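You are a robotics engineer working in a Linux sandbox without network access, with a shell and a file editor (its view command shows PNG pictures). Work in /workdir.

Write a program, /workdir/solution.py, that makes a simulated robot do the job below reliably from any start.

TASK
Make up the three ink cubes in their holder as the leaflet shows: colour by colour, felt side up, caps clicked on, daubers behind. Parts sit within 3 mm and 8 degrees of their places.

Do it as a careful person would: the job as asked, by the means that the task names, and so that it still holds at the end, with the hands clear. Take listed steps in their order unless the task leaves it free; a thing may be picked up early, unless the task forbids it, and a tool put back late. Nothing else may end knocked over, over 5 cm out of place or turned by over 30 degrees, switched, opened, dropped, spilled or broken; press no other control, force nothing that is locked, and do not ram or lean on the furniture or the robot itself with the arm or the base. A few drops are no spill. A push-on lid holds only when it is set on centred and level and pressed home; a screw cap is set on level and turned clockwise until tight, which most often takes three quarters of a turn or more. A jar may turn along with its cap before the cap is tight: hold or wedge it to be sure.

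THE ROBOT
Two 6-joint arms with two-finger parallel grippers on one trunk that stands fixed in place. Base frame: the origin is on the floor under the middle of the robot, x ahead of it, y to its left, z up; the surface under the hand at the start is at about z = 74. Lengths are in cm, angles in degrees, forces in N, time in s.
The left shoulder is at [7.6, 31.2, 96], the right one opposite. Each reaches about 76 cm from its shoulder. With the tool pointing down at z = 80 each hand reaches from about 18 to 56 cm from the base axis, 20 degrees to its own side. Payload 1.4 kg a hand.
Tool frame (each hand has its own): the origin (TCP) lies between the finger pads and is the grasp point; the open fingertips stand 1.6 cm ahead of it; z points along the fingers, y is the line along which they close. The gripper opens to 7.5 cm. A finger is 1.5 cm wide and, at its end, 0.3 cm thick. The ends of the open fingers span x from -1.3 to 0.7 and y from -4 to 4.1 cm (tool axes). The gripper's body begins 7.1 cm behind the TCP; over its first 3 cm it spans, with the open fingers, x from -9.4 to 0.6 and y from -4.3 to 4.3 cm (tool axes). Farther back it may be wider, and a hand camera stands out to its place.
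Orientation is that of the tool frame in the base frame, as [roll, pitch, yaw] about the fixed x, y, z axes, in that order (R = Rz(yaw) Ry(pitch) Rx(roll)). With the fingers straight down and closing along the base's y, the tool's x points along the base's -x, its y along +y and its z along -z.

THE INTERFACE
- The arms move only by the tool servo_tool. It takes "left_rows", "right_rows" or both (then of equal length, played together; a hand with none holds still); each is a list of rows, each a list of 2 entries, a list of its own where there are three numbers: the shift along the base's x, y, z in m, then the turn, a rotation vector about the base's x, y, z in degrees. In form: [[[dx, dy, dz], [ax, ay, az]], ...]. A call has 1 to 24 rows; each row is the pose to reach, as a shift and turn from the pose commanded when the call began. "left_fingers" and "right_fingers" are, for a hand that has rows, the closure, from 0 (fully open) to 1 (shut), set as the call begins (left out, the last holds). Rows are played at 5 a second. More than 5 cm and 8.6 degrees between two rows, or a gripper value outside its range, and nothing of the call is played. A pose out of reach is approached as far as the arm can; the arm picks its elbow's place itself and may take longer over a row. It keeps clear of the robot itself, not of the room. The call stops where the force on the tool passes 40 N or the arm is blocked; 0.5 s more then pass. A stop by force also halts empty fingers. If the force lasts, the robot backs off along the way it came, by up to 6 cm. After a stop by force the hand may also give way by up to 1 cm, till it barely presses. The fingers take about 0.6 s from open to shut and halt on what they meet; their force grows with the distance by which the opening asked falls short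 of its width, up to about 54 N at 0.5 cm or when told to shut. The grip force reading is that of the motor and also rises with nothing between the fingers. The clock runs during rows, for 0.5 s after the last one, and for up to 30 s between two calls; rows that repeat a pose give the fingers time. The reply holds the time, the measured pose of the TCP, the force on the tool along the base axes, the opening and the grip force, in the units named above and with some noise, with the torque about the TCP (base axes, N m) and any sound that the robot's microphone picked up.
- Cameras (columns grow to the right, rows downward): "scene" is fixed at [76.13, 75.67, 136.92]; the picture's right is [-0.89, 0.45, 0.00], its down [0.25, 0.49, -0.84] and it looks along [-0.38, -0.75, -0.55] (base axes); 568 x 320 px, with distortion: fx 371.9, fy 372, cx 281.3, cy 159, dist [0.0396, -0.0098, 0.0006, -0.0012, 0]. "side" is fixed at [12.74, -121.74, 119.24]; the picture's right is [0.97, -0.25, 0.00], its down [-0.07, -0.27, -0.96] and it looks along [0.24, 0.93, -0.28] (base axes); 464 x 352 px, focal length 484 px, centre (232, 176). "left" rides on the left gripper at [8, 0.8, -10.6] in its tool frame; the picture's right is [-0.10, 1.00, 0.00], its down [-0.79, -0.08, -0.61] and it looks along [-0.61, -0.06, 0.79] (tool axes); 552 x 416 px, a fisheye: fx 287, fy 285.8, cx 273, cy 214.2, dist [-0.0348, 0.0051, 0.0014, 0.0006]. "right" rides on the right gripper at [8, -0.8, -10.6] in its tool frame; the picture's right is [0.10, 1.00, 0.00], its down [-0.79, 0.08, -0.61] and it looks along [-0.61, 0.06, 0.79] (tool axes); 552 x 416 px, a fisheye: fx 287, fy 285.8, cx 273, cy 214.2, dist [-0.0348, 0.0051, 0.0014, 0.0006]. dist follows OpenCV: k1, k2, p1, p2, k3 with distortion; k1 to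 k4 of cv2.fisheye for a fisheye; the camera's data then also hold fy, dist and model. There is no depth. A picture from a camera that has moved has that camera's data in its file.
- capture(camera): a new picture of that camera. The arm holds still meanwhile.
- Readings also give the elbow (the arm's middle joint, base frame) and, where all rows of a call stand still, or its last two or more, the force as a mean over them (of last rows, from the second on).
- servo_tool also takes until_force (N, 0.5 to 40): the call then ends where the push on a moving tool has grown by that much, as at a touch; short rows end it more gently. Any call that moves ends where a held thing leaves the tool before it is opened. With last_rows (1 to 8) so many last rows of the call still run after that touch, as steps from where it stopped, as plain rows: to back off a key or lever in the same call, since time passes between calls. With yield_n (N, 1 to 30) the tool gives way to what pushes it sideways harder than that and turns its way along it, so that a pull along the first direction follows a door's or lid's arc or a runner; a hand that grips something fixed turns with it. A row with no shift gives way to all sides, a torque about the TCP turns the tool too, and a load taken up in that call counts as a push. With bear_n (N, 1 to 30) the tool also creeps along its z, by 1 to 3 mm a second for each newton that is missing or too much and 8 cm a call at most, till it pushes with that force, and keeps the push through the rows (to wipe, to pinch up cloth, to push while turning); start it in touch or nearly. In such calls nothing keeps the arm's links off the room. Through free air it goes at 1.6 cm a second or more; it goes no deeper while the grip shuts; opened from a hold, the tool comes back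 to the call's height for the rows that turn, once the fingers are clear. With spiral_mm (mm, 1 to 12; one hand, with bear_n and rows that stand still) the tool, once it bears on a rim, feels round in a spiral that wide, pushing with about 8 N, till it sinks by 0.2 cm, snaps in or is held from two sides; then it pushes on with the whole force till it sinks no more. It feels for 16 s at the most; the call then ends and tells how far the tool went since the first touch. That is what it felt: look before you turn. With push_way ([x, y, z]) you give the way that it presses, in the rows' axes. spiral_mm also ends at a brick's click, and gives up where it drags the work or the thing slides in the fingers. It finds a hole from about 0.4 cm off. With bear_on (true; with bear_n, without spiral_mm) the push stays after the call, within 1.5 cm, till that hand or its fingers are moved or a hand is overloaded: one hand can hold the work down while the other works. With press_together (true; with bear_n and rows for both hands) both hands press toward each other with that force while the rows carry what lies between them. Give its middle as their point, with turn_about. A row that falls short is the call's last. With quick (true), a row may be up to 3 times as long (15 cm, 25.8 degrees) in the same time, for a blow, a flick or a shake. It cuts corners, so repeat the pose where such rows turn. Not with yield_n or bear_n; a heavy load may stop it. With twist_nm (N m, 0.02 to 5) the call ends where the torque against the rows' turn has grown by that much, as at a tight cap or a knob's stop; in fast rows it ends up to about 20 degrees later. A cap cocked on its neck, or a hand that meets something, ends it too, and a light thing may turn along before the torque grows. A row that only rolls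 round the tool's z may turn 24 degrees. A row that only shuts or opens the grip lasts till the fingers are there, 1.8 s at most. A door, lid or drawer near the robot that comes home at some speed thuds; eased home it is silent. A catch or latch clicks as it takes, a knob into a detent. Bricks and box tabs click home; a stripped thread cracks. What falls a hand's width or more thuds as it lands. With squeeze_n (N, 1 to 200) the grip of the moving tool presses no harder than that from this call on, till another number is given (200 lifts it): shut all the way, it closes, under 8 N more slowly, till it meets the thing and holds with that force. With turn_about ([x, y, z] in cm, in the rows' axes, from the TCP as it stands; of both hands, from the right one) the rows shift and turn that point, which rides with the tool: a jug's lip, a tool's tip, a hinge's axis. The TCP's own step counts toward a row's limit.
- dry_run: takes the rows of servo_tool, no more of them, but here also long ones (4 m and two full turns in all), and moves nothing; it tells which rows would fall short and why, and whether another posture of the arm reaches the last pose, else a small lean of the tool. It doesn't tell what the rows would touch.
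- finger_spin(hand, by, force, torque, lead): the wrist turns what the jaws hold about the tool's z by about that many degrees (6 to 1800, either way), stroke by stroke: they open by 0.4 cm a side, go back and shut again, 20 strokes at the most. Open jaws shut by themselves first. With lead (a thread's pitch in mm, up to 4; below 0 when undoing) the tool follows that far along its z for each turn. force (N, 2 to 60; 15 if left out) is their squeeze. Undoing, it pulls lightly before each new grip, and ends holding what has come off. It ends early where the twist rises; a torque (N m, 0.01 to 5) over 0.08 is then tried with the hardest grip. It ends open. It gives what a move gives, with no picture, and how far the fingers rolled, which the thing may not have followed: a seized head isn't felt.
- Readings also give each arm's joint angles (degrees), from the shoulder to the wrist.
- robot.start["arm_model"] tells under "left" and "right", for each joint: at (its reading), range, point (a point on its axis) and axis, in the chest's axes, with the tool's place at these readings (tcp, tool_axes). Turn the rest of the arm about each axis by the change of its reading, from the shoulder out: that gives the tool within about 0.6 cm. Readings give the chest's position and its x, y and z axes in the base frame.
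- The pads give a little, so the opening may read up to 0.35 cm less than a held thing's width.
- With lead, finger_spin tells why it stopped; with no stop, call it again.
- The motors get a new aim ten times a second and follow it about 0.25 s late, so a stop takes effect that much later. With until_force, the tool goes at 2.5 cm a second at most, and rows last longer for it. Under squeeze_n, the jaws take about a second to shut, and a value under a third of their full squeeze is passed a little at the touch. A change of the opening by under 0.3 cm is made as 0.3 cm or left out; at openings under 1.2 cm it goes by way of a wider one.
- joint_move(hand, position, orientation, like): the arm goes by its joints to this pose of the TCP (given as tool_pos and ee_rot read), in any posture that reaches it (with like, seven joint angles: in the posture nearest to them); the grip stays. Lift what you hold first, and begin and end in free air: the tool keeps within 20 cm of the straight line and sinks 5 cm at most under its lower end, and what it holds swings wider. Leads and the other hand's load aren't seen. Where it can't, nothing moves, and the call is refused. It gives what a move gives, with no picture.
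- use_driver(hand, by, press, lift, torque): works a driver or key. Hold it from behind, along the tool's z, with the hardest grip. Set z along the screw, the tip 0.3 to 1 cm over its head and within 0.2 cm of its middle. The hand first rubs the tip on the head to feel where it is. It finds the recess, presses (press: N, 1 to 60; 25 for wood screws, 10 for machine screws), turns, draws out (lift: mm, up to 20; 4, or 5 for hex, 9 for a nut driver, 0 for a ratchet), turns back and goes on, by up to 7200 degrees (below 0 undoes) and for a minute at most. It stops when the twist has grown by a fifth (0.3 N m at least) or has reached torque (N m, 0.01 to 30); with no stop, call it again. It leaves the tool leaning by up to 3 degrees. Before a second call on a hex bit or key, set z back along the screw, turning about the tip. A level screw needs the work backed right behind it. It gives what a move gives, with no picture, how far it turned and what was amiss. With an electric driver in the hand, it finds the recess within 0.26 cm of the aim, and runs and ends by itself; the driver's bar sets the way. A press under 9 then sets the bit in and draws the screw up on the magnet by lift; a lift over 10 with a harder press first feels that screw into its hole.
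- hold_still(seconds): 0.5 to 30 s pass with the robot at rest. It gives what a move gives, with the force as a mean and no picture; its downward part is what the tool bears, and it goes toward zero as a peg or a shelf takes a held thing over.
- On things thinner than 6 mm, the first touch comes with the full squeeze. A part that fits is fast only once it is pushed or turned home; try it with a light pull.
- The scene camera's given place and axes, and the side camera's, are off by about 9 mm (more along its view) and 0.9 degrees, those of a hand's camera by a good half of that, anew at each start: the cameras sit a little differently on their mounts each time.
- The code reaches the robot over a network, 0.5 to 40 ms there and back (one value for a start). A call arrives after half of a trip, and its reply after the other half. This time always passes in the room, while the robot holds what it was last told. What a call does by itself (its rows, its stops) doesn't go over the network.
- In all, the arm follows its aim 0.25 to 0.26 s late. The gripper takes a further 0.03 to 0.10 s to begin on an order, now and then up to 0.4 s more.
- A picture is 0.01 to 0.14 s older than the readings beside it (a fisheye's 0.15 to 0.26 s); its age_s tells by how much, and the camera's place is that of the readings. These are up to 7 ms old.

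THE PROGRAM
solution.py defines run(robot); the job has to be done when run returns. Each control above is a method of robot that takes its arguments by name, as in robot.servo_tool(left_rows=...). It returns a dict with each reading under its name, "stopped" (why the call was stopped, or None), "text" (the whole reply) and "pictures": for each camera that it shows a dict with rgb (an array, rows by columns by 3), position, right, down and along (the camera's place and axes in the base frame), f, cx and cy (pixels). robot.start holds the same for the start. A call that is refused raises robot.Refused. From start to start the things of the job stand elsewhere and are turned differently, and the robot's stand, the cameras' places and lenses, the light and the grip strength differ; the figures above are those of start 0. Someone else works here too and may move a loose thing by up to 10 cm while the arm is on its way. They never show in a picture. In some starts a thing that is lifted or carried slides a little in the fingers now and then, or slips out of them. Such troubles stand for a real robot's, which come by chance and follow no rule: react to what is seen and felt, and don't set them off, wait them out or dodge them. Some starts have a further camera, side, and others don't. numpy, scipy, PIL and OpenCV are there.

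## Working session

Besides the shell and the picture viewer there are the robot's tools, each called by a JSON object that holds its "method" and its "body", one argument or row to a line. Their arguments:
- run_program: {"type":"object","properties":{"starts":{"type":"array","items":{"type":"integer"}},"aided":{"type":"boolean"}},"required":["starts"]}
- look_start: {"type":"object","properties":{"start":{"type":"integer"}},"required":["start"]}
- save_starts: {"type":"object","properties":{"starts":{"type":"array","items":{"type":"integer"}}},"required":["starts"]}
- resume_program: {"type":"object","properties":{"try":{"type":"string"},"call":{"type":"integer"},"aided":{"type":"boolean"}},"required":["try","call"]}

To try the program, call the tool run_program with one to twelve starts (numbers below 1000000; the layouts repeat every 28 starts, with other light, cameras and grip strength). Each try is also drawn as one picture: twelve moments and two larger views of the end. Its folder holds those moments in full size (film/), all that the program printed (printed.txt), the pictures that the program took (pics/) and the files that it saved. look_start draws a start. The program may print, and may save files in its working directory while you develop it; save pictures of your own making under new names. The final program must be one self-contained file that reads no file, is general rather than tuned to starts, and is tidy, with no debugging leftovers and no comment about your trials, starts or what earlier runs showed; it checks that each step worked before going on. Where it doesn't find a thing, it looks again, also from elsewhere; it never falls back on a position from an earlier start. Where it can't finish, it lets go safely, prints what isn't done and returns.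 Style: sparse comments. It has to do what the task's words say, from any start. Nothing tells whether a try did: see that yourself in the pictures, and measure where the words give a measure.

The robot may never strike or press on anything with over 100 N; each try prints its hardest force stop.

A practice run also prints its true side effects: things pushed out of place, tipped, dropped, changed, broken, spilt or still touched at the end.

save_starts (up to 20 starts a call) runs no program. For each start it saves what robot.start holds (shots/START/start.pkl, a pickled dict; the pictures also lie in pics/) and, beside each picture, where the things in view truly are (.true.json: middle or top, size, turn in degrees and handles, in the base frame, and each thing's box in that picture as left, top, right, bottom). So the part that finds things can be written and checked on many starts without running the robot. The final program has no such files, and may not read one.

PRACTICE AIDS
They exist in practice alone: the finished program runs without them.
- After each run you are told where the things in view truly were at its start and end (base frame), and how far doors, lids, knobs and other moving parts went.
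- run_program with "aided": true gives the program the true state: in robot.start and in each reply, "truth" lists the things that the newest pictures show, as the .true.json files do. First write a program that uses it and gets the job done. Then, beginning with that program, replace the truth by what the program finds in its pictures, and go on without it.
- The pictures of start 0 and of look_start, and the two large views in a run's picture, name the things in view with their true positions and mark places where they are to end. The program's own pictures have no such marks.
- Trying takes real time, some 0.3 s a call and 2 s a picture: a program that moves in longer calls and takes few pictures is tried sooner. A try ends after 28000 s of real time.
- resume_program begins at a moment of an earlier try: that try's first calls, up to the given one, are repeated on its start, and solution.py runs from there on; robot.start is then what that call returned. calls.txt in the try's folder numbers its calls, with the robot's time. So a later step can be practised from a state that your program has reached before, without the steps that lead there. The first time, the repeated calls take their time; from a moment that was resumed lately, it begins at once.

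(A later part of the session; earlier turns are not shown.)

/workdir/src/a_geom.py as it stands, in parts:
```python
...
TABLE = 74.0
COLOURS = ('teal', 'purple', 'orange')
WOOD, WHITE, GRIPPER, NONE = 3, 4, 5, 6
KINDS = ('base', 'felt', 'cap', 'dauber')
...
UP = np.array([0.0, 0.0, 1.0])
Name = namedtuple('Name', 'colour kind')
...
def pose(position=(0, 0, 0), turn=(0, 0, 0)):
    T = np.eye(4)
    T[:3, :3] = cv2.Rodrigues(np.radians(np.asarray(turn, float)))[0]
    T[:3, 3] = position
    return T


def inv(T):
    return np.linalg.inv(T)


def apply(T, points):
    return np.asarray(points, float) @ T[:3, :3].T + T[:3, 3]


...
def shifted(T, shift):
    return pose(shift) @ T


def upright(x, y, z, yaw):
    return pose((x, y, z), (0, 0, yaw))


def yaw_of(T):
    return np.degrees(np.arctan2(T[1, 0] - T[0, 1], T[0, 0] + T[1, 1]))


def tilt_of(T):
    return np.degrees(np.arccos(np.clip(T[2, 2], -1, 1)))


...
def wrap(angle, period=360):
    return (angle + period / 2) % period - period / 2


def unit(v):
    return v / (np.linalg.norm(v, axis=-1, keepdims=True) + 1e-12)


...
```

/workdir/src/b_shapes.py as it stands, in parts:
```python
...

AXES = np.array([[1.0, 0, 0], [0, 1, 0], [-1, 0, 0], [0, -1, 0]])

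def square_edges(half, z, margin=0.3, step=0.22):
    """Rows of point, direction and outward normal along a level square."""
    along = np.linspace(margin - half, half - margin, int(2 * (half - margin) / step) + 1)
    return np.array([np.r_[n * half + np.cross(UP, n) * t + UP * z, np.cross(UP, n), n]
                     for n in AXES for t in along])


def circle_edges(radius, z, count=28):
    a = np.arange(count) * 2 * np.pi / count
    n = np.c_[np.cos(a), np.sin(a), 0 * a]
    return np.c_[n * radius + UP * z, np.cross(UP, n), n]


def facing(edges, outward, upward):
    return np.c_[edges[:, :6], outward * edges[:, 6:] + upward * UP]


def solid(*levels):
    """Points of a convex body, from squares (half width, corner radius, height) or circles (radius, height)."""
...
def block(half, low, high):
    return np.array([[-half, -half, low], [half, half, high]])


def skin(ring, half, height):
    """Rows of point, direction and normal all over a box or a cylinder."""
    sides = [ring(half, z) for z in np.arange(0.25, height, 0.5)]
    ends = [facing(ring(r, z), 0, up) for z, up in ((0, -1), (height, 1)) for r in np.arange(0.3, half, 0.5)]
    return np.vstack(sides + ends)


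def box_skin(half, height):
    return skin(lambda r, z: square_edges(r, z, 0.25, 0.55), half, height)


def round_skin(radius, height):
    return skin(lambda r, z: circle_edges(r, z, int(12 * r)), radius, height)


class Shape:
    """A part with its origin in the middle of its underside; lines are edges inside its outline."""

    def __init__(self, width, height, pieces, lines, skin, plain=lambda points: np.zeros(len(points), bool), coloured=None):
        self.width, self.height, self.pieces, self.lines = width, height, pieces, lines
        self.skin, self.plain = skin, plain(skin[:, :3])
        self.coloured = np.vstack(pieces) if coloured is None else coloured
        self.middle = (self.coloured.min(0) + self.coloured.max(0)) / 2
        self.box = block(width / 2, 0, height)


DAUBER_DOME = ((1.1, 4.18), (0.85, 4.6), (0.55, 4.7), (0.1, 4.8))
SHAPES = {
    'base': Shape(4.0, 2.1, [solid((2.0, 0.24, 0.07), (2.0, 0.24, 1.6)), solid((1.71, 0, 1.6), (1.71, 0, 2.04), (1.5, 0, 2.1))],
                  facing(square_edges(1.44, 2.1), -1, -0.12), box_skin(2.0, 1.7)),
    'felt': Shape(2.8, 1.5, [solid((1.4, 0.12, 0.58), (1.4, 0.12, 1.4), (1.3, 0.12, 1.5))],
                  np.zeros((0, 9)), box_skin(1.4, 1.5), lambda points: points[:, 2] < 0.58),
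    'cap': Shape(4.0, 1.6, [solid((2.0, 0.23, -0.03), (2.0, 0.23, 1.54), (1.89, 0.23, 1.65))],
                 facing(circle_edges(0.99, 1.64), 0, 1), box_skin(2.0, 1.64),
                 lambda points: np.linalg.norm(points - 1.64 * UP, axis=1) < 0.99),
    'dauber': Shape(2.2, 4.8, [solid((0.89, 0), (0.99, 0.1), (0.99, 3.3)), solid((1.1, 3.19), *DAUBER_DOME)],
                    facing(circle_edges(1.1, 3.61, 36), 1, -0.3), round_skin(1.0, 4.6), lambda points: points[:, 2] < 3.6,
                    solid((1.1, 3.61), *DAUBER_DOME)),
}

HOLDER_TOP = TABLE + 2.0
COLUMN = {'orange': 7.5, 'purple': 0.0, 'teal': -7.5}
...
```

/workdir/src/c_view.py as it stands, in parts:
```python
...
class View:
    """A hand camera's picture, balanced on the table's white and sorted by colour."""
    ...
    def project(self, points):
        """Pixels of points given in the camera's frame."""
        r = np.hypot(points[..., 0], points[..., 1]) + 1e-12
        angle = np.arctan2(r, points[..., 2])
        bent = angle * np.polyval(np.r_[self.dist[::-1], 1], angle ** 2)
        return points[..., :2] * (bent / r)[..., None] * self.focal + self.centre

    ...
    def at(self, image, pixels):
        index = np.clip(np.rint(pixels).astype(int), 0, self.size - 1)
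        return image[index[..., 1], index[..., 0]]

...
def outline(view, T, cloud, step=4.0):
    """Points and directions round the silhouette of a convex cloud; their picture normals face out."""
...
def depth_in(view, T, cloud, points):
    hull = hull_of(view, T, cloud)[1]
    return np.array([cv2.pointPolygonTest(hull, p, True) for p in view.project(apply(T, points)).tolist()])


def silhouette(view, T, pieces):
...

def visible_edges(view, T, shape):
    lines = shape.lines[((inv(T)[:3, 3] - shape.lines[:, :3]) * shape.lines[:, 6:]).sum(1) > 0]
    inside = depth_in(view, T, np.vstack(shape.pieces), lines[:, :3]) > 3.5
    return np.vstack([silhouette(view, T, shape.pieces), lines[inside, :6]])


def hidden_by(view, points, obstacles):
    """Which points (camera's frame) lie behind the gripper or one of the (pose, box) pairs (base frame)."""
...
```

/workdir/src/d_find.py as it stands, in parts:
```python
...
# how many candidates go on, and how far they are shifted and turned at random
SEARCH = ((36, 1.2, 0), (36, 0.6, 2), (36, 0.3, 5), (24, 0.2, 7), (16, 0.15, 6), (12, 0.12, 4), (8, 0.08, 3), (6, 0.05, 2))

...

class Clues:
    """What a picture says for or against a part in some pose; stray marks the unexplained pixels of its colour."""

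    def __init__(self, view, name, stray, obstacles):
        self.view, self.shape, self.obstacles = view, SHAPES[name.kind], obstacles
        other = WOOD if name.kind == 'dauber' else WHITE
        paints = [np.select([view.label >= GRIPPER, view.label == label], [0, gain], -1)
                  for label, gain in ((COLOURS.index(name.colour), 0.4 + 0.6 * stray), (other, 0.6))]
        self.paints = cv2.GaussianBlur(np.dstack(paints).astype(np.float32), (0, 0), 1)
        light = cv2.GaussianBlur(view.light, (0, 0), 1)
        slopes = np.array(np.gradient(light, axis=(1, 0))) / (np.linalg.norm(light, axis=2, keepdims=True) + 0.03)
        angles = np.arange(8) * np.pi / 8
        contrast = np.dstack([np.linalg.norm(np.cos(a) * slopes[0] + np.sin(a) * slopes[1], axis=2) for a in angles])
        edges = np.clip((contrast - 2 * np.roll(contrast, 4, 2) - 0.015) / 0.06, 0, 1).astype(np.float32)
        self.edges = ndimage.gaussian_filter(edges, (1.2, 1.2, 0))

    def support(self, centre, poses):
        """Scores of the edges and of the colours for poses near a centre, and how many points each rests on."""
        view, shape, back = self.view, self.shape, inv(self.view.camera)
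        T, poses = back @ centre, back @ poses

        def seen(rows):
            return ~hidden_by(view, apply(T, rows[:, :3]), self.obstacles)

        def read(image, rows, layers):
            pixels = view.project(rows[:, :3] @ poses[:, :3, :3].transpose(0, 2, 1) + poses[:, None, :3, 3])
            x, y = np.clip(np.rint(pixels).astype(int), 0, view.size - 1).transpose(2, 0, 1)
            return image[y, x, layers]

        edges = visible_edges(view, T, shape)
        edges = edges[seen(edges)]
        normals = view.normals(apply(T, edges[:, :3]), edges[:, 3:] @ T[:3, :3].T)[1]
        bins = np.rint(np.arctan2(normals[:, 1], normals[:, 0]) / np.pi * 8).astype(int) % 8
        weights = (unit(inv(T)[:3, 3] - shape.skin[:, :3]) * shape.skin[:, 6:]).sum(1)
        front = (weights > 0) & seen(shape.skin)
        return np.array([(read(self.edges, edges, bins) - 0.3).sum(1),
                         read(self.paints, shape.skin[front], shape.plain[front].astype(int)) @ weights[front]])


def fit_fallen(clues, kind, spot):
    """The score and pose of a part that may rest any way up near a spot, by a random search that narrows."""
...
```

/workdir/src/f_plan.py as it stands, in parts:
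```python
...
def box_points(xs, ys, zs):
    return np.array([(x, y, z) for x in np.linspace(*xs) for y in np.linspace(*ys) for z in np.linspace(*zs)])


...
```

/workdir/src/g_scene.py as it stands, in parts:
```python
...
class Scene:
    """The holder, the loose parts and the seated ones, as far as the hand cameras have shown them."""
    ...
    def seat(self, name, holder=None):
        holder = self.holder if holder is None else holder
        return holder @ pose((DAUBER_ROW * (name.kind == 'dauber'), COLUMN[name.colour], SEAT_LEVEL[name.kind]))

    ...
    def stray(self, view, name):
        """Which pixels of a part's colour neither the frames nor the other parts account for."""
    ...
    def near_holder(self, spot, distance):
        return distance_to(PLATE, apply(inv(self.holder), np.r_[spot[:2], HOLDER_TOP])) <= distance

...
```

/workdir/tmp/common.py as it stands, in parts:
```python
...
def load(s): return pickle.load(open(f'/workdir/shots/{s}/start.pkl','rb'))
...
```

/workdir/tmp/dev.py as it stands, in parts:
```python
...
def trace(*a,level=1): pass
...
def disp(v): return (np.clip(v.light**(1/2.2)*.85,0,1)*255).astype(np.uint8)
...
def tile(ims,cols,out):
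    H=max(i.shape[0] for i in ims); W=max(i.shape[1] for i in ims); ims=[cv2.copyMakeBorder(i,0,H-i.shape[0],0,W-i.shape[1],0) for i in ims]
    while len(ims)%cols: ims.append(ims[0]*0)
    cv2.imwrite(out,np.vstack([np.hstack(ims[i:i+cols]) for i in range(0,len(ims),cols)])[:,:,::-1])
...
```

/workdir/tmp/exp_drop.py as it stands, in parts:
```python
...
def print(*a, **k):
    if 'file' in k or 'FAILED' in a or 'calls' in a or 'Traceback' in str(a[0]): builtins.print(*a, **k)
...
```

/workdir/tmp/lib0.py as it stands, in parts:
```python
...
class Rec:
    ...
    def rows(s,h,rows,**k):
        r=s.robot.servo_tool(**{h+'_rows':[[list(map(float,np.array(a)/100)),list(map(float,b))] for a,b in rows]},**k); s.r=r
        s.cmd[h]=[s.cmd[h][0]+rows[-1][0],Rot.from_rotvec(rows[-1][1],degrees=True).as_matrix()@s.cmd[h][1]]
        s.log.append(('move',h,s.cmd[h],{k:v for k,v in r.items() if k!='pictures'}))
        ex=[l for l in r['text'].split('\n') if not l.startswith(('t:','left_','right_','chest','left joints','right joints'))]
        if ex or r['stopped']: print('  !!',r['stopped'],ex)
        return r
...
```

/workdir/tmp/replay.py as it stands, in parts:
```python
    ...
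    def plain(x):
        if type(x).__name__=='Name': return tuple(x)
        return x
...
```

```bash
cd /workdir && python - <<'E'
p='src/d_find.py'; s=open(p).read()
a=s.index('class Clues:')
s=s[:a]+'''class Clues:
    """What a picture says for or against a part in some pose; stray marks the unexplained pixels of its colour."""

    def __init__(self, view, name, stray, obstacles):
        self.view, self.shape, self.obstacles = view, SHAPES[name.kind], obstacles
        other = WOOD if name.kind == 'dauber' else WHITE
        paints = [np.select([view.label >= GRIPPER, view.label == label], [0, gain], -1)
                  for label, gain in ((COLOURS.index(name.colour), P['known'] + (1 - P['known']) * stray), (other, P['plain']))]
        self.paints = cv2.GaussianBlur(np.dstack(paints).astype(np.float32), (0, 0), 1)
        light = cv2.GaussianBlur(view.light, (0, 0), 1)
        slopes = np.array(np.gradient(light, axis=(1, 0))) / (np.linalg.norm(light, axis=2, keepdims=True) + 0.03)
        angles = np.arange(8) * np.pi / 8
        contrast = np.dstack([np.linalg.norm(np.cos(a) * slopes[0] + np.sin(a) * slopes[1], axis=2) for a in angles])
        edges = np.clip((contrast - 2 * np.roll(contrast, 4, 2) - 0.015) / 0.06, 0, 1).astype(np.float32)
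        self.edges = ndimage.gaussian_filter(edges, (1.2, 1.2, 0)) - P['floor']

    def support(self, centre, poses):
        """Scores of the edges and of the colours for poses near a centre."""
        view, shape, back = self.view, self.shape, inv(self.view.camera)
        T, poses = back @ centre, back @ poses

        def seen(rows):
            return ~hidden_by(view, apply(T, rows[:, :3]), self.obstacles)

        def read(image, rows, layers):
            pixels = view.project(rows[:, :3] @ poses[:, :3, :3].transpose(0, 2, 1) + poses[:, None, :3, 3])
            x, y = np.clip(np.rint(pixels).astype(int), 0, view.size - 1).transpose(2, 0, 1)
            return image[y, x, layers]

        edges = visible_edges(view, T, shape)
        edges = edges[seen(edges)]
        normals = view.normals(apply(T, edges[:, :3]), edges[:, 3:] @ T[:3, :3].T)[1]
        bins = np.rint(np.arctan2(normals[:, 1], normals[:, 0]) / np.pi * 8).astype(int) % 8
        weights = (unit(inv(T)[:3, 3] - shape.skin[:, :3]) * shape.skin[:, 6:]).sum(1)
        front = (weights > 0) & seen(shape.skin)
        self.counts = len(edges), weights[front].sum()
        return np.array([P['edge'] * read(self.edges, edges, bins).sum(1),
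                         read(self.paints, shape.skin[front], shape.plain[front].astype(int)) @ weights[front]])


def fit_fallen(clues, kind, spot):
    """The score and pose of a part that may rest any way up near a spot, by a random search that narrows."""
    shape, dice = SHAPES[kind], np.random.default_rng(0)
    rests = [(0, 0)] if kind == 'dauber' else [(tilt, yaw) for tilt in (0, 180) for yaw in range(0, 90, 15)]
    rests += [(90, yaw) for yaw in range(0, 360, 15)]

    def climb(T, clues, shift, turn):
        poses = np.tile(T, (200, 1, 1))
        poses[1:, :3, :3] = Rotation.from_rotvec(dice.normal(0, turn, (199, 3)), degrees=True).as_matrix() @ T[:3, :3]
        poses[1:, :3, 3] = apply(T, shape.middle) + dice.normal(0, shift, (199, 3)) - poses[1:, :3, :3] @ shape.middle
        scores = sum(clue.support(T, poses).sum(0) for clue in clues)
        return scores.max(), poses[scores.argmax()]

    def narrow(poses, steps, tilting):
        for count, shift, turn in steps:
            fits = [climb(T, clues, shift, turn * np.array([tilting, tilting, 1])) for T in poses[:count]]
            poses = [T for _, T in sorted(fits, key=lambda fit: -fit[0])]
        return poses

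    def score(T):
        return np.mean([climb(climb(T, [clue], P['polish'], 0)[1], [clue], 0.04, 0)[0] for clue in clues])

    flat = narrow([upright(*spot, yaw) @ pose(turn=(0, tilt, 0)) @ pose(-shape.middle) for tilt, yaw in rests], SEARCH[:2], 0)
    kinds = [[T for T in flat if round(T[2, 2]) == up] for up in (1, 0, -1)]
    found = [(score(T), T) for poses in kinds for T in narrow(poses, SEARCH[2:], 0)[:2]]
    found += [(P['tilted'] * score(T), T) for T in narrow(flat, P['free'], 1)[:3]]
    found = sorted(found, key=lambda fit: -fit[0])
    trace('      fits', *('%.0f/%.0f' % (s, tilt_of(T)) for s, T in found))  # dev
    return found
'''
a=s.index('SEARCH = '); b=s.index('\n',a)
s=s[:a]+"SEARCH = ((36, 1.2, 0), (36, 0.5, 3), (6, 0.25, 4), (4, 0.15, 3), (3, 0.08, 2))\nP = dict(known=0.0, plain=0.0, floor=0.3, edge=1.0, polish=0.1, tilted=0.9, free=((24, 0.3, 9), (16, 0.2, 8), (12, 0.15, 6), (10, 0.12, 4), (8, 0.08, 3), (6, 0.05, 2)))"+s[b:]
open(p,'w').write(s)
E
cat > tmp/ff.py <<'E'
# ff.py "k=v;..." [filter expr] : evaluate fit_fallen on ds.pkl
from dev import *
import multiprocessing as mp, time
cv2.setNumThreads(1)
D=pickle.load(open('ds.pkl','rb'))
if len(sys.argv)>1 and sys.argv[1]: P.update(eval('dict(%s)'%sys.argv[1]))
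def setup(d):
    sc=Scene([]); sc.holder=sc.plate=d['holder']; sc.loose={Name(*k):v for k,v in d['loose'].items()}; sc.seated={Name(*k) for k in d['seated']}
    name=Name(*d['name']); views=[View(p,c) for p,c in d['pics']]
    obstacles = sc.obstacles(name) + [(pose((50, 0, TABLE)), block(90, -10, -0.4))]
    return sc,name,[Clues(v,name,sc.stray(v,name),obstacles) for v in views]
def one(k):
    d=D[k]; sc,name,clues=setup(d); t0=time.process_time()
    found=fit_fallen(clues,name.kind,d['spot']); s,T=found[0]; t=d['truth']
    parts=np.mean([np.r_[c.support(T,T[None])[:,0],c.counts] for c in clues],0)
    c=apply(T,SHAPES[name.kind].height/2*UP)
    return k,s,T,c,parts,[(a,tilt_of(b)) for a,b in found],time.process_time()-t0
if __name__=='__main__':
    ks=[k for k,d in enumerate(D) if d['truth'] and (len(sys.argv)<3 or eval(sys.argv[2],dict(d=d,k=k,kind=d['name'][1],t=d['truth'])))]
    R=mp.Pool(2).map(one,ks); pickle.dump(R,open('ff.pkl','wb')); bad=0; good={k:[] for k in KINDS}
    for k,s,T,c,parts,fs,dt in R:
        d=D[k]; t=d['truth']; e=c-t['centre']; miss=np.linalg.norm((np.array(t['centre'])-d['spot'])[:2])>5
        dy=wrap(yaw_of(T)-t['yaw'],90) if t['tilt']<45 and d['name'][1]!='dauber' else 0
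        ok=np.linalg.norm(e[:2])<0.6 and abs(e[2])<0.65 and abs(tilt_of(T)-t['tilt'])<11 and abs(dy)<8
        if ok: good[d['name'][1]].append(round(s))
        else:
            bad+=not miss
            print(k,d['name'][1],'MISS'*int(miss),'tilt',t['tilt'],'z',t['centre'][2],'err',np.round(e,1),'dy %.0f'%dy,'parts',np.round(parts).astype(int),*('%.0f/%.0f'%f for f in fs[:5]))
    print('bad',bad,'of',len(R),'time %.1f'%np.mean([r[-1] for r in R]),{k:sorted(v)[:6] for k,v in good.items()})
E
cd tmp && OMP_NUM_THREADS=1 OPENBLAS_NUM_THREADS=1 timeout 570 python ff.py
```

```text
0 base  tilt 0 z 77.1 err [ 0.3 -0.2 -0.2] dy -1 parts [21 34 51 57] 50/12 50/0 50/6 49/180 49/0
3 base  tilt 0 z 77.1 err [ 0.3 -0.2 -0.6] dy 22 parts [15 34 32 58] 50/180 50/180 49/0 47/5 47/176
5 base  tilt 0 z 75.1 err [ 0.3 -0.1 -0.7] dy 44 parts [17 49 43 59] 74/180 74/0 73/0 72/180 61/167
8 felt MISS tilt 180 z 74.7 err [5.5 9.7 3.1] dy 0 parts [ 8  0 37 33] 13/0 10/7 3/7 3/90 3/90
9 felt MISS tilt 180 z 74.7 err [5.6 9.9 2.3] dy 0 parts [ 3  0 22 31] 4/0 3/5 2/90 2/7 1/90
10 felt MISS tilt 180 z 74.7 err [32.8 -3.7  3.7] dy 0 parts [ 9  5 26 36] 17/90 14/97 13/100 11/13 10/90
11 felt MISS tilt 180 z 74.7 err [32.7 -3.6  3.6] dy 0 parts [ 8  5 25 35] 16/90 14/96 13/90 13/97 12/102
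37 dauber  tilt 0 z 78.4 err [-0.9 -3.5 -0.9] dy 0 parts [0 0 0 0] 0/0 0/90 0/90 0/0 0/90
38 dauber  tilt 0 z 78.4 err [ 1.   5.7 -4.1] dy 0 parts [2 0 3 1] 1/106 1/90 0/90 0/93 0/121
39 dauber  tilt 0 z 78.4 err [ 1.2 -1.1  0.6] dy 0 parts [ 5  5 34 21] 9/58 1/87 0/0 0/90 0/90
42 base  tilt 0 z 77.1 err [ 0.1 -0.  -0.7] dy -15 parts [14 37 33 58] 52/180 51/180 48/0 47/0 46/173
48 base  tilt 0 z 75.1 err [ 0.1  0.  -0.6] dy -39 parts [19 47 45 59] 76/180 76/0 75/0 69/180 63/174
49 base  tilt 0 z 75.1 err [ 0.1  0.2 -0.2] dy 21 parts [17 51 75 59] 74/180 74/0 74/0 73/180 67/176
78 dauber MISS tilt 88 z 75.1 err [-4.5 -2.1 -0.6] dy 0 parts [ 1 -1  2  1] 0/0 0/65 0/66 0/90 0/90
87 base  tilt 0 z 77.1 err [ 0.2 -0.2 -0.7] dy -3 parts [14 44 28 58] 59/180 59/180 57/0 57/0 56/7
90 base  tilt 90 z 76.0 err [-0.2  0.   0.7] dy 0 parts [11 28 50 35] 44/90 44/90 39/89 39/89 38/87
93 base  tilt 12 z 76.7 err [ 0.6 -0.2 -0.9] dy 1 parts [11 35 35 51] 47/0 47/0 24/90 23/90 20/76
96 base  tilt 0 z 75.1 err [ 0.2 -0.1 -0.6] dy -38 parts [23 53 43 59] 78/180 76/0 76/0 72/180 69/1
97 felt  tilt 0 z 77.4 err [-0.2 -0.2  0.4] dy -2 parts [ 8 -3 34 34] 7/12 6/0 2/15 1/0 0/74
107 cap MISS tilt 180 z 76.8 err [-6.9  1.2 -1.1] dy 0 parts [ 5  5 11 19] 10/180 10/18 9/0 8/0 7/94
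120 base  tilt 0 z 75.1 err [ 0.2  0.  -0.5] dy 41 parts [23 50 45 59] 79/180 78/180 76/0 76/0 65/168
121 base  tilt 0 z 75.1 err [ 0.  -0.1 -0.4] dy 29 parts [21 51 44 59] 77/180 77/180 74/0 74/0 65/5
126 base  tilt 0 z 75.1 err [ 0.3 -0.  -0.5] dy -39 parts [18 51 43 59] 76/180 76/0 75/0 71/180 70/2
130 felt MISS tilt 90 z 75.4 err [11.5 -6.6  2.2] dy 0 parts [13  0 32 33] 13/5 12/0 3/31 0/0 0/90
131 felt MISS tilt 90 z 75.4 err [11.5 -6.4  2.1] dy 0 parts [10  0 23 33] 14/0 13/0 11/3 10/18 3/90
147 dauber MISS tilt 88 z 75.1 err [-18.2   3.5   0. ] dy 0 parts [2 0 4 4] 2/63 0/90 0/90 0/84 0/90
148 dauber MISS tilt 88 z 75.1 err [-19.7   7.1  -0.2] dy 0 parts [1 0 3 1] 1/59 0/90 0/0 0/79 -0/90
bad 17 of 150 time 1.8 {'base': [43, 43, 44, 45, 46, 47], 'felt': [8, 14, 15, 26, 27, 36], 'cap': [30, 39, 41, 42, 47, 48], 'dauber': [9, 9, 12, 17, 20, 21]}
```

```bash
cd /workdir/tmp && cat > fv.py <<'E'
import sys; ks=eval(sys.argv[1]); which=sys.argv[2] if len(sys.argv)>2 else 'True'; sys.argv=sys.argv[:1]
from ff import *
ims=[]
for k in ks:
    d=D[k]; sc,name,clues=setup(d); found=fit_fallen(clues,name.kind,d['spot'])
    T=next(T for s,T in found if eval(which))
    for c in clues[:2]:
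        v=c.view; C=inv(v.camera)@T; e=visible_edges(v,C,c.shape); e=e[~hidden_by(v,apply(C,e[:,:3]),c.obstacles)]
        px,n=v.normals(apply(C,e[:,:3]),e[:,3:]@C[:3,:3].T); b=np.rint(np.arctan2(n[:,1],n[:,0])/np.pi*8).astype(int)%8
        val=v.at(c.edges,px)[np.arange(len(b)),b]+P['floor']; m=v.project(apply(C,c.shape.middle)); z=3.2; half=45
        M=np.array([[-z,0,(m[0]+half)*z],[0,-z,(m[1]+half)*z]])
        for src in (disp(v),np.dstack([(np.clip(c.edges.max(2)+P['floor'],0,1)*255).astype(np.uint8)]*3)):
            im=cv2.warpAffine(src,M,(int(2*half*z),)*2,flags=cv2.INTER_CUBIC)
            if len(ims)%2:
                for p,w in zip(px,val): cv2.circle(im,tuple(np.rint(M[:,:2]@p+M[:,2]).astype(int)),2,(int(255*(1-w)),int(255*w),0),-1)
            else: cv2.putText(im,str(k),(5,25),0,.8,(255,255,0),2)
            ims.append(im)
tile(ims,4,'a.png')
E
python fv.py "[5,87,97,130]" "T[2,2]>0.999"
```

```text
(no output)
```

View /workdir/tmp/a.png

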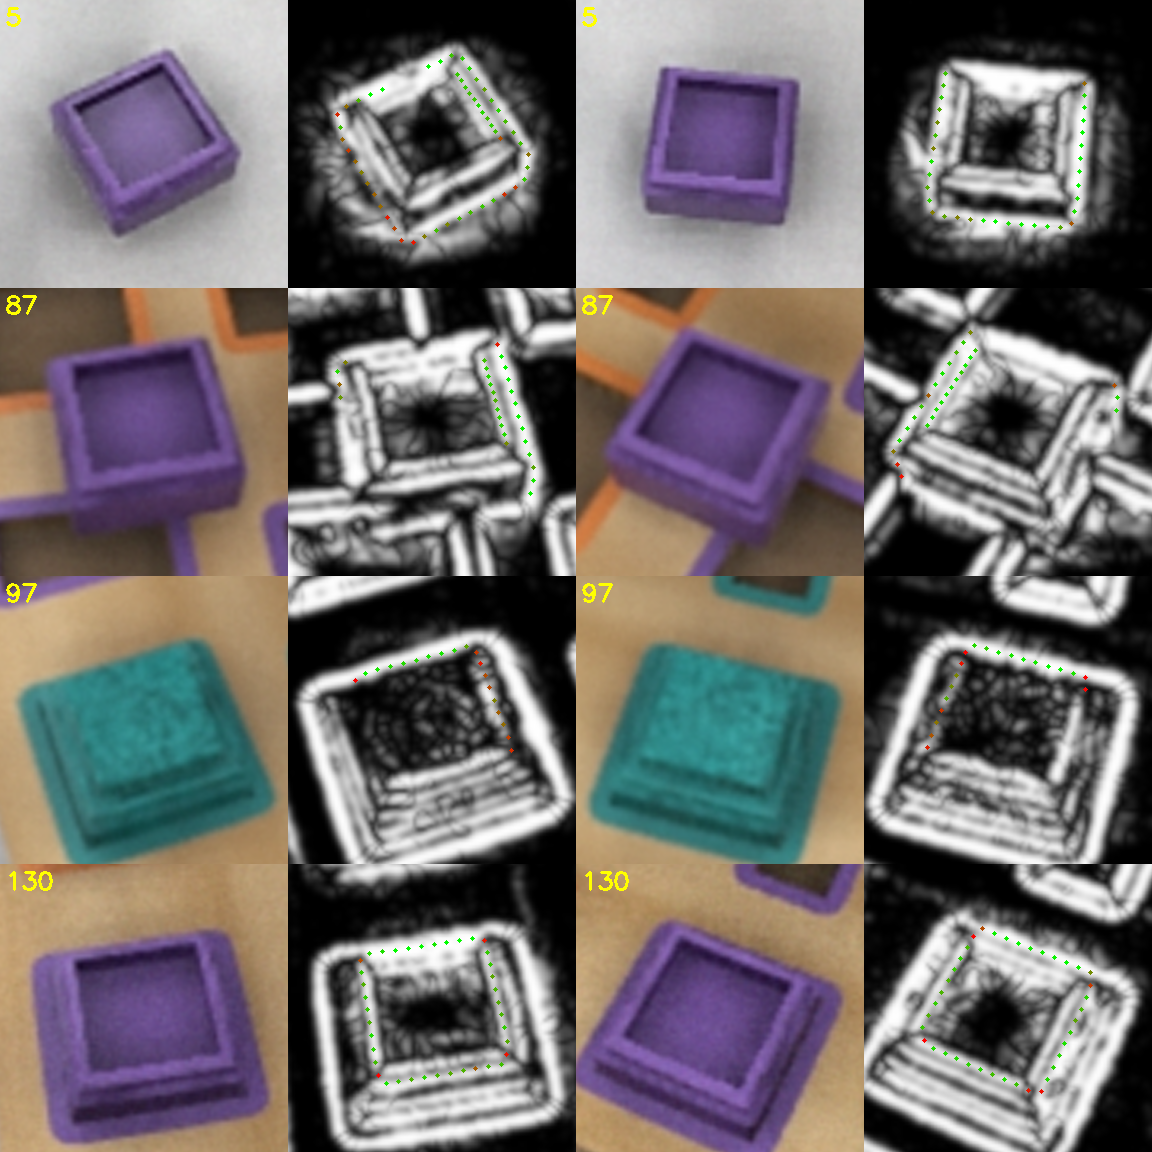

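```bash
cd /workdir && python - <<'E'
p='src/b_shapes.py'; s=open(p).read()
a=s.index('def skin('); b=s.index('HOLDER_TOP')
s=s[:a]+'''def skin(ring, half, height):
    """Rows of point, direction and normal all over a box or a cylinder."""
    sides = [ring(half, z) for z in np.arange(0.25, height, 0.5)]
    ends = [facing(ring(r, z), 0, up) for z, up in ((0, -1), (height, 1)) for r in np.arange(0.3, half, 0.5)]
    return np.vstack(sides + ends)


def box_skin(half, height):
    return skin(lambda r, z: square_edges(r, z, 0.25, 0.55), half, height)


def round_skin(radius, height):
    return skin(lambda r, z: circle_edges(r, z, int(12 * r)), radius, height)


class Shape:
    """A part with its origin in the middle of its underside; lines are edges inside its outline."""

    def __init__(self, width, height, pieces, lines, skin, finish, walls=(), coloured=None):
        self.width, self.height, self.pieces, self.lines = width, height, pieces, lines
        self.skin = np.vstack([skin, *walls])
        self.finish = np.r_[[finish(*row[:3]) for row in skin], [INSIDE] * (len(self.skin) - len(skin))].astype(int)
        self.coloured = np.vstack(pieces) if coloured is None else coloured
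        self.middle = (self.coloured.min(0) + self.coloured.max(0)) / 2
        self.box = block(width / 2, 0, height)


DAUBER_DOME = ((1.1, 4.18), (0.85, 4.6), (0.55, 4.7), (0.1, 4.8))
SHAPES = {
    'base': Shape(4.0, 2.1, [solid((2.0, 0.24, 0.07), (2.0, 0.24, 1.6)), solid((1.71, 0, 1.6), (1.71, 0, 2.04), (1.5, 0, 2.1))],
                  facing(square_edges(1.44, 2.1), -1, -0.12), box_skin(2.0, 1.7), lambda x, y, z: HOLLOW if z > 1.5 else PAINTED,
                  [facing(square_edges(1.44, z), -1, -0.12) for z in (1.75, 1.9)]),
    'felt': Shape(2.8, 1.5, [solid((1.4, 0.12, 0.58), (1.4, 0.12, 1.4), (1.3, 0.12, 1.5))],
                  np.zeros((0, 9)), box_skin(1.4, 1.5), lambda x, y, z: PLAIN if z < 0.58 else PAINTED),
    'cap': Shape(4.0, 1.6, [solid((2.0, 0.23, -0.03), (2.0, 0.23, 1.54), (1.89, 0.23, 1.65))],
                 facing(circle_edges(0.99, 1.64), 0, 1), box_skin(2.0, 1.64),
                 lambda x, y, z: HOLLOW if z == 0 else PLAIN if np.hypot(x, y) < 0.99 else PAINTED),
    'dauber': Shape(2.2, 4.8, [solid((0.89, 0), (0.99, 0.1), (0.99, 3.3)), solid((1.1, 3.19), *DAUBER_DOME)],
                    facing(circle_edges(1.1, 3.61, 36), 1, -0.3), round_skin(1.0, 4.6), lambda x, y, z: PLAIN if z < 3.6 else PAINTED,
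                    coloured=solid((1.1, 3.61), *DAUBER_DOME)),
}

'''+s[b:]
s=s.replace("AXES = np","PAINTED, PLAIN, HOLLOW, INSIDE = range(4)\nAXES = np")
open(p,'w').write(s)

p='src/d_find.py'; s=open(p).read()
a=s.index("        other = WOOD if name.kind == 'dauber' else WHITE\n"); b=s.index("        slopes = np.array(np.gradient")
s=s[:a]+'''        own, other = COLOURS.index(name.colour), WOOD if name.kind == 'dauber' else WHITE
        light = cv2.GaussianBlur(view.light, (0, 0), 1)
        shade = light.sum(2) * cv2.erode((view.label == own).astype(np.uint8), np.ones((3, 3)))
        groove = (shade > 0) * np.clip(P['g0'] - P['g1'] * shade / (cv2.morphologyEx(shade, cv2.MORPH_CLOSE, np.ones((P['k'], P['k']))) + 1e-6), 0, 1)
        painted, plain = (np.select([view.label >= GRIPPER, view.label == label], [0, gain], -1)
                          for label, gain in ((own, P['known'] + (1 - P['known']) * stray), (other, P['plain'])))
        self.finishes = cv2.GaussianBlur(np.dstack([painted - P['gp'] * groove, plain, painted, P['gi'] * (groove - 0.4)]).astype(np.float32), (0, 0), 1)
        self.near = cv2.GaussianBlur(stray.astype(np.float32), (0, 0), 9)
        self.groove = groove
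'''+s[b:]
s=s.replace("read(self.paints, shape.skin[front], shape.plain[front].astype(int))","read(self.finishes, shape.skin[front], shape.finish[front])")
s=s.replace("P = dict(","P = dict(g0=2.0, g1=2.5, k=15, gp=2, gi=2, ")
s=s.replace('''    flat = narrow(''','''    grid = spot + box_points((-5, 5, 21), (-5, 5, 21), (-3, 4, 15))
    votes = np.prod([clue.view.at(clue.near, clue.view.pixels(grid)) + 0.02 for clue in clues], 0)
    spot = grid[np.argmax(votes * (grid[:, 2] > TABLE) / (25 + ((grid - spot) ** 2).sum(1)))]
    flat = narrow(''')
s=s.replace("SEARCH = ((36, 1.2, 0), (36, 0.5, 3)","SEARCH = ((36, 0.9, 0), (36, 0.4, 3)")
open(p,'w').write(s)
E
cd tmp && sed -i "s/np.clip(c.edges.max(2)+P\['floor'\],0,1)/c.groove/" fv.py && python fv.py "[5,89,97,130]" "T[2,2]>0.999"; export OMP_NUM_THREADS=1 OPENBLAS_NUM_THREADS=1; timeout 570 python ff.py
```

```text
8 felt MISS tilt 180 z 74.7 err [5.9 9.8 1.1] dy 0 parts [0 0 0 0] 0/90 -2/74 -4/33 -4/0 -4/29
9 felt MISS tilt 180 z 74.7 err [4.7 9.2 1.3] dy 0 parts [ 2 -3  8  9] 1/0 0/0 0/90 0/90 0/0
10 felt MISS tilt 180 z 74.7 err [32.3 -3.8  3.9] dy 0 parts [10  9 25 30] 19/63 19/69 17/90 16/90 13/99
11 felt MISS tilt 180 z 74.7 err [32.3 -3.9  3.8] dy 0 parts [11  8 25 31] 18/60 18/70 17/72 16/90 15/90
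24 cap  tilt 140 z 77.9 err [ 0.4 -0.1 -0.4] dy 0 parts [16 45 49 54] 59/151 53/180 51/180 45/158 34/138
68 cap  tilt 0 z 76.8 err [ 0.7 -1.2 -1.7] dy 0 parts [ 2 11 23 23] 14/90 14/90 12/100 11/103 11/85
89 base  tilt 180 z 75.0 err [ 0.3 -0.2  0.4] dy 0 parts [16 41 52 69] 61/0 60/0 53/180 52/177 51/180
90 base  tilt 90 z 76.0 err [-0.1  0.1  0.7] dy 0 parts [11  7 50 63] 23/90 23/90 22/90 22/89 21/89
93 base  tilt 12 z 76.7 err [ 0.5 -0.1 -0.8] dy 5 parts [11 44 41 60] 57/0 56/0 26/44 23/41 19/90
97 felt  tilt 0 z 77.4 err [ 0.1 -0.2  0.2] dy 2 parts [ 8 -4 34 32] 6/14 6/17 6/0 4/0 3/22
130 felt MISS tilt 90 z 75.4 err [12.6 -5.4  0.2] dy 0 parts [2 0 3 3] 2/0 1/25 0/0 0/90 0/90
131 felt MISS tilt 90 z 75.4 err [13.1 -6.6 -0.1] dy 0 parts [2 0 3 1] 1/54 0/0 0/0 0/90 0/90
147 dauber MISS tilt 88 z 75.1 err [-16.9   1.5  -0.2] dy 0 parts [0 0 1 0] 0/92 0/90 0/90 0/78 0/78
148 dauber MISS tilt 88 z 75.1 err [-14.4   2.1  -0.5] dy 0 parts [ 0 -1  4  5] 1/56 1/90 0/90 0/0 0/76
bad 6 of 150 time 2.0 {'base': [21, 22, 23, 23, 25, 26], 'felt': [8, 14, 15, 25, 28, 36], 'cap': [29, 39, 39, 42, 44, 48], 'dauber': [9, 10, 12, 16, 17, 19]}
```

View /workdir/tmp/a.png

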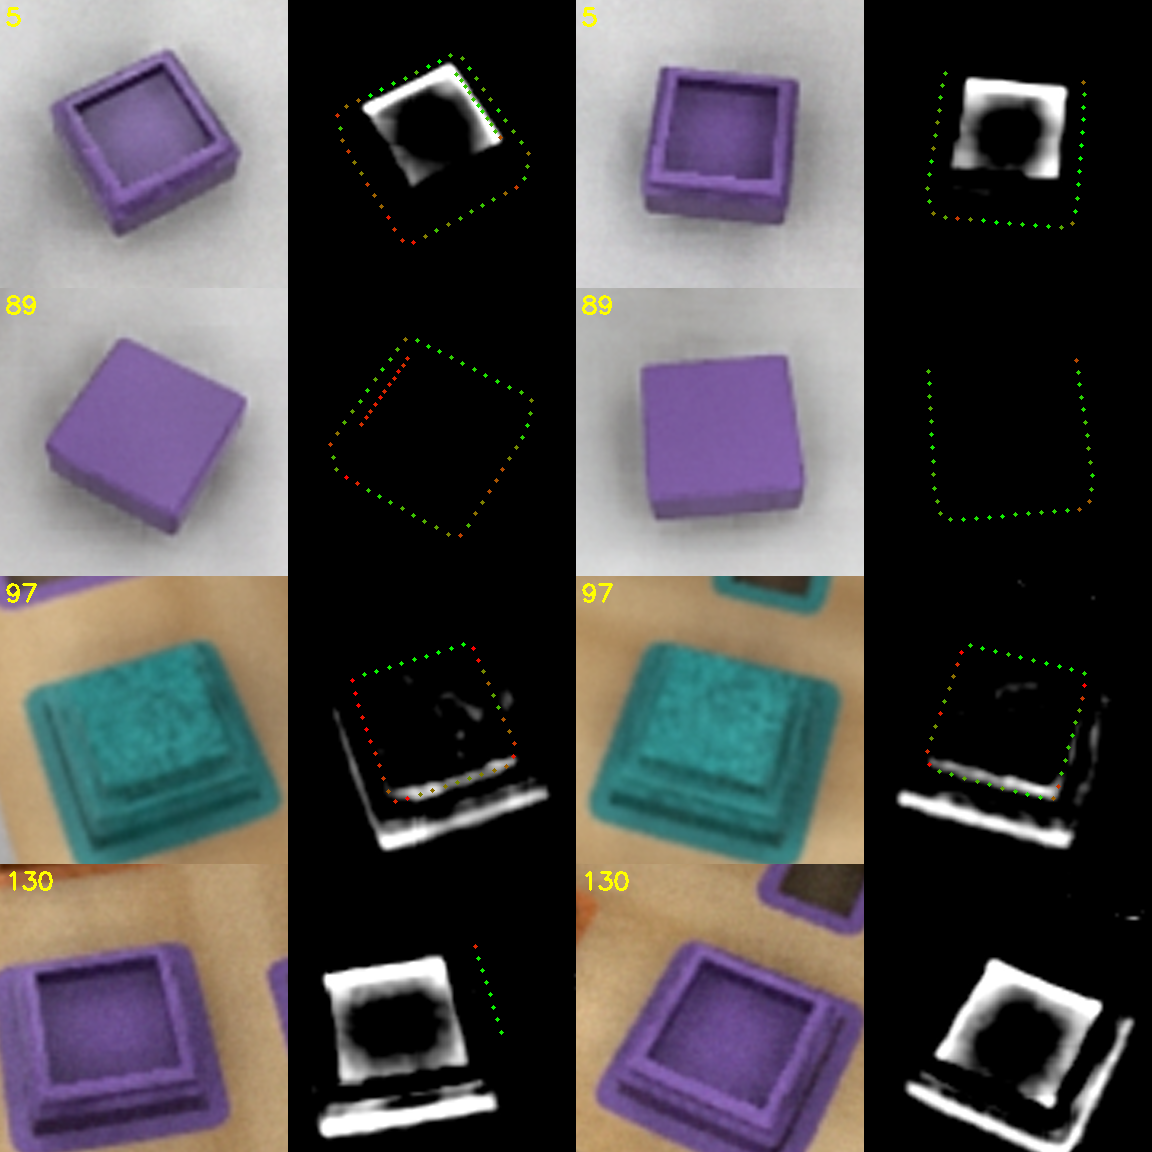

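```bash
cd /workdir && python - <<'E'
p='src/b_shapes.py'; s=open(p).read()
s=s.replace("skin, finish, walls=(), coloured=None):","skin, finish, coloured=None):")
s=s.replace('''        self.skin = np.vstack([skin, *walls])
        self.finish = np.r_[[finish(*row[:3]) for row in skin], [INSIDE] * (len(self.skin) - len(skin))].astype(int)
''','''        self.skin, self.finish = skin, np.array([finish(*row[:3]) for row in skin])
''')
s=s.replace(''' box_skin(2.0, 1.7), lambda x, y, z: HOLLOW if z > 1.5 else PAINTED,
                  [facing(square_edges(1.44, z), -1, -0.12) for z in (1.75, 1.9)]),''',''' np.vstack([box_skin(2.0, 1.6, (0,)), box_skin(1.9, 2.1, (2.1,))[-84:]]), lambda x, y, z: HOLLOW if z > 2 else PAINTED),''')
s=s.replace("PAINTED, PLAIN, HOLLOW, INSIDE = range(4)","PAINTED, PLAIN, HOLLOW = range(3)")
a=s.index('def skin('); b=s.index('class Shape')
s=s[:a]+'''def skin(ring, half, wall, height):
    """Rows of point, direction and normal all over a box or a cylinder, whose top may stand above its wall."""
    sides = [ring(half, z) for z in np.arange(0.25, wall, 0.5)]
    ends = [facing(ring(r, z), 0, up) for z, up in ((0, -1), (height, 1)) for r in np.arange(0.3, half, 0.5)]
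    return np.vstack(sides + ends)


def box_skin(*sizes):
    return skin(lambda r, z: square_edges(r, z, 0.25, 0.55), *sizes)


def round_skin(*sizes):
    return skin(lambda r, z: circle_edges(r, z, int(12 * r)), *sizes)


'''+s[b:]
s=s.replace("np.vstack([box_skin(2.0, 1.6, (0,)), box_skin(1.9, 2.1, (2.1,))[-84:]])","box_skin(2.0, 1.6, 2.05)").replace("box_skin(1.4, 1.5)","box_skin(1.4, 1.5, 1.5)").replace("box_skin(2.0, 1.64)","box_skin(2.0, 1.6, 1.64)").replace("round_skin(1.0, 4.6)","round_skin(1.0, 4.4, 4.7)")
open(p,'w').write(s)
p='src/d_find.py'; s=open(p).read()
s=s.replace("plain, painted, P['gi'] * (groove - 0.4)]","plain, painted + P['gi'] * (groove - P['g2'])]").replace("gi=2,","gi=2, g2=0.17,")
open(p,'w').write(s)
p='tmp/ff.py'; s=open(p).read()
s=s.replace("    c=apply(T,","    S=sc.seat(name); parts=np.r_[parts,np.mean([c.support(S,S[None]).sum() for c in clues])]\n    c=apply(T,")
s=s.replace("        if ok: good","        if ok and parts[4]>0.5*s: print('seat?',k,d['name'][1],t['tilt'],t['centre'][2],'%.0f %.0f'%(parts[4],s))\n        if ok: good")
open(p,'w').write(s)
E
cd tmp; export OMP_NUM_THREADS=1 OPENBLAS_NUM_THREADS=1; timeout 570 python ff.py "" "kind in ('base','cap') or k in (97,63,128)"; timeout 300 python ff.py "gi=3,g2=0.2" "kind=='base'"
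```

```text
0 base  tilt 0 z 77.1 err [ 0.3 -0.  -1.1] dy -0 parts [ 8 45 28 53 18] 55/0 52/0 41/32 36/31 28/180
24 cap  tilt 140 z 77.9 err [ 0.3 -0.  -0.3] dy 0 parts [ 18  57  52  52 -35] 70/129 69/141 68/154 63/180 62/180
seat? 40 base 8 77.0 35 58
42 base  tilt 0 z 77.1 err [ 0.2 -0.  -0.7] dy 3 parts [10 37 29 50 15] 49/0 48/0 42/26 42/26 40/29
68 cap  tilt 0 z 76.8 err [ 0.6 -1.2 -1.7] dy 0 parts [  2  12  23  23 -16] 15/90 15/90 14/100 13/89 11/80
87 base  tilt 0 z 77.1 err [ 0.4  0.  -1.1] dy -0 parts [  6  48  24  52 -26] 59/0 58/0 47/33 45/33 40/180
90 base  tilt 90 z 76.0 err [-0.2  0.   0.7] dy 0 parts [ 11  23  50  35 -20] 40/90 40/90 36/89 35/88 33/88
93 base  tilt 12 z 76.7 err [ 0.2  0.4 -1.4] dy 19 parts [ 0 21  9 25 38] 21/26 18/90 17/90 16/80 13/79
97 felt  tilt 0 z 77.4 err [ 0.1 -0.2  0.2] dy 2 parts [ 8 -4 34 32  3] 6/14 6/17 6/0 4/0 3/22
bad 8 of 73 time 2.1 {'base': [36, 39, 41, 41, 41, 41], 'felt': [8, 14], 'cap': [30, 39, 39, 42, 46, 48], 'dauber': []}
0 base  tilt 0 z 77.1 err [ 0.3 -0.  -1.1] dy -0 parts [ 8 47 28 53 15] 57/0 54/0 47/31 36/30 28/180
1 base  tilt 0 z 75.1 err [ 0.2 -0.5 -0.7] dy -0 parts [ 14  49  30  56 -32] 68/0 68/0 59/32 55/180 55/35
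seat? 40 base 8 77.0 31 57
42 base  tilt 0 z 77.1 err [ 0.   0.  -0.7] dy 2 parts [ 9 36 29 50  8] 47/0 47/0 44/22 41/27 40/30
90 base  tilt 90 z 76.0 err [-0.2  0.   0.7] dy 0 parts [ 11  22  50  35 -26] 39/90 39/90 35/89 35/88 34/91
93 base  tilt 12 z 76.7 err [ 0.2  0.7 -1.1] dy -10 parts [ 1 32 17 35 35] 31/32 19/90 18/90 16/92 14/71
96 base  tilt 0 z 75.1 err [ 0.2 -0.  -0.7] dy -38 parts [ 23  40  43  59 -39] 65/180 65/180 65/0 61/0 54/177
bad 6 of 40 time 2.2 {'base': [36, 38, 39, 40, 40, 41], 'felt': [], 'cap': [], 'dauber': []}
```

```bash
cd /workdir && python - <<'E'
p='src/d_find.py'; s=open(p).read()
s=s.replace("        edges = visible_edges(view, T, shape)\n        edges = edges[seen(edges)]","        edges = np.vstack([outline(view, T, np.vstack(shape.pieces)), facing_lines(T, shape)])\n        edges = edges[seen(edges)]")
a=s.index("def fit_fallen")
s=s[:a]+'''def fit_fallen(clues, kind, spot, floor):
    """The score and pose of a part that rests any way up near a spot, by a random search that narrows.
    It is taken to lie flat on floor(place) unless a slanted pose fits clearly better."""
    shape, dice = SHAPES[kind], np.random.default_rng(0)

    def climb(T, clues, shift, turn):
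        poses = np.tile(T, (200, 1, 1))
        poses[1:, :3, :3] = Rotation.from_rotvec(dice.normal(0, turn, (199, 3)), degrees=True).as_matrix() @ T[:3, :3]
        poses[1:, :3, 3] = apply(T, shape.middle) + dice.normal(0, shift, (199, 3)) - poses[1:, :3, :3] @ shape.middle
        scores = sum(clue.support(T, poses).sum(0) for clue in clues)
        return scores.max(), poses[scores.argmax()]

    def narrow(poses, steps, free):
        for count, shift, turn in steps:
            fits = [climb(T, clues, shift * np.array([1, 1, free]), turn * np.array([free, free, 1])) for T in poses[:count]]
            poses = [T for _, T in sorted(fits, key=lambda fit: -fit[0])]
        return poses

    def score(T):
        return np.mean([climb(climb(T, [clue], P['polish'], 0)[1], [clue], 0.04, 0)[0] for clue in clues])

    grid = spot + box_points((-5, 5, 21), (-5, 5, 21), (-3, 4, 15))
    votes = np.prod([clue.view.at(clue.near, clue.view.pixels(grid)) + 0.02 for clue in clues], 0)
    spot = grid[np.argmax(votes * (grid[:, 2] > TABLE) / (25 + ((grid - spot) ** 2).sum(1)))]
    rests = [(0, 0)] if kind == 'dauber' else [(tilt, yaw) for tilt in (0, 180) for yaw in range(0, 90, 15)]
    rests = [upright(*spot, yaw) @ pose(turn=(0, tilt, 0)) @ pose(-shape.middle)
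             for tilt, yaw in rests + [(90, yaw) for yaw in range(0, 360, 15)]]
    found = [(P['tilted'] * score(T), T) for T in narrow(rests, P['free'], 1)[:3]]
    for up in (1, 0, -1):
        flat = [shifted(T, (floor(apply(T, shape.height / 2 * UP)) - apply(T, shape.box)[:, 2].min()) * UP) for T in rests if round(T[2, 2]) == up]
        found += [(score(T), T) for T in narrow(flat, SEARCH, 0)[:2]]
    found = sorted(found, key=lambda fit: -fit[0])
    trace('      fits', *('%.0f/%.0f' % (s, tilt_of(T)) for s, T in found))  # dev
    return found
'''
s=s.replace("free=((24, 0.3, 9), (16","free=((36, 0.7, 4), (36, 0.3, 9), (20, 0.25, 8), (16")
s=s.replace("SEARCH = ((36, 0.9, 0), (36, 0.4, 3), (6, 0.25, 4)","SEARCH = ((24, 0.8, 3), (8, 0.3, 4)")
open(p,'w').write(s)
p='src/c_view.py'; s=open(p).read()
s=s.replace('''def visible_edges(view, T, shape):
    lines = shape.lines[((inv(T)[:3, 3] - shape.lines[:, :3]) * shape.lines[:, 6:]).sum(1) > 0]
    inside = depth_in(view, T, np.vstack(shape.pieces), lines[:, :3]) > 3.5
    return np.vstack([silhouette(view, T, shape.pieces), lines[inside, :6]])
''','''def facing_lines(T, shape):
    return shape.lines[((inv(T)[:3, 3] - shape.lines[:, :3]) * shape.lines[:, 6:]).sum(1) > 0, :6]


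def visible_edges(view, T, shape):
    lines = facing_lines(T, shape)
    inside = depth_in(view, T, np.vstack(shape.pieces), lines[:, :3]) > 3.5
    return np.vstack([silhouette(view, T, shape.pieces), lines[inside]])
''')
open(p,'w').write(s)
for p in ('tmp/ff.py','tmp/fv.py'):
    s=open(p).read()
    s=s.replace("fit_fallen(clues,name.kind,d['spot'])","fit_fallen(clues,name.kind,d['spot'],lambda p: HOLDER_TOP if sc.near_holder(p,0) else TABLE)")
    open(p,'w').write(s)
E
cd tmp; export OMP_NUM_THREADS=1 OPENBLAS_NUM_THREADS=1; timeout 570 python ff.py "" ""  2>&1 | tail -3;  timeout 570 python ff.py ""
```

```text
  File "<string>", line 0
    
SyntaxError: invalid syntax
8 felt MISS tilt 180 z 74.7 err [4.5 9.4 2. ] dy 0 parts [  8 -14  21  35 -12] 2/0 1/101 -4/0 -5/91 -6/92
9 felt MISS tilt 180 z 74.7 err [3.9 8.9 0. ] dy 0 parts [  1  -1   3   3 -14] 1/71 0/78 -0/0 -0/79 -2/0
10 felt MISS tilt 180 z 74.7 err [32.3 -3.6  3.8] dy 0 parts [10  7 26 30 -3] 18/68 13/102 12/103 -8/180 -9/90
11 felt MISS tilt 180 z 74.7 err [32.2 -3.9  3.9] dy 0 parts [10  7 25 33 -3] 16/74 15/69 15/80 -9/90 -9/90
24 cap  tilt 140 z 77.9 err [ 0.3 -0.  -0.4] dy 0 parts [ 19  58  51  52 -35] 71/128 71/129 70/131 56/180 55/180
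seat? 40 base 8 77.0 35 63
93 base  tilt 12 z 76.7 err [-0.4  0.1  0.3] dy 0 parts [ 7 31 52 58 42] 50/0 47/0 22/180 22/180 18/35
97 felt  tilt 0 z 77.4 err [-0.  -0.1  0.3] dy -1 parts [ 7 -5 35 34  3] 3/17 3/22 3/19 -0/0 -1/0
108 cap  tilt 180 z 76.8 err [ 0.1 -0.1 -0.3] dy 0 parts [ 17  56  39  56 -27] 67/167 66/168 66/168 21/180 19/180
117 dauber  tilt 84 z 77.0 err [ 1.1 -1.1 -1.1] dy 0 parts [  0   7  29  20 -23] 7/54 7/90 7/28 7/90 7/49
130 felt MISS tilt 90 z 75.4 err [11.  -6.  -0.2] dy 0 parts [  0   0   0   0 -12] 0/16 0/92 -0/40 -5/0 -7/180
131 felt MISS tilt 90 z 75.4 err [10.6 -5.9  0.3] dy 0 parts [  1   0   1   2 -12] 1/37 0/81 0/9 -2/0 -2/0
147 dauber MISS tilt 88 z 75.1 err [-15.7   3.8  -0.6] dy 0 parts [  0   0   0   0 -18] 0/70 0/69 -1/109 -1/90 -6/90
148 dauber MISS tilt 88 z 75.1 err [-18.3   2.9   0.4] dy 0 parts [  2  -1   6   7 -20] 2/63 2/77 1/73 1/90 -1/90
bad 5 of 150 time 2.1 {'base': [37, 43, 47, 49, 50, 50], 'felt': [8, 12, 15, 26, 28, 36], 'cap': [30, 38, 39, 43, 46, 48], 'dauber': [8, 12, 14, 16, 18, 18]}
```

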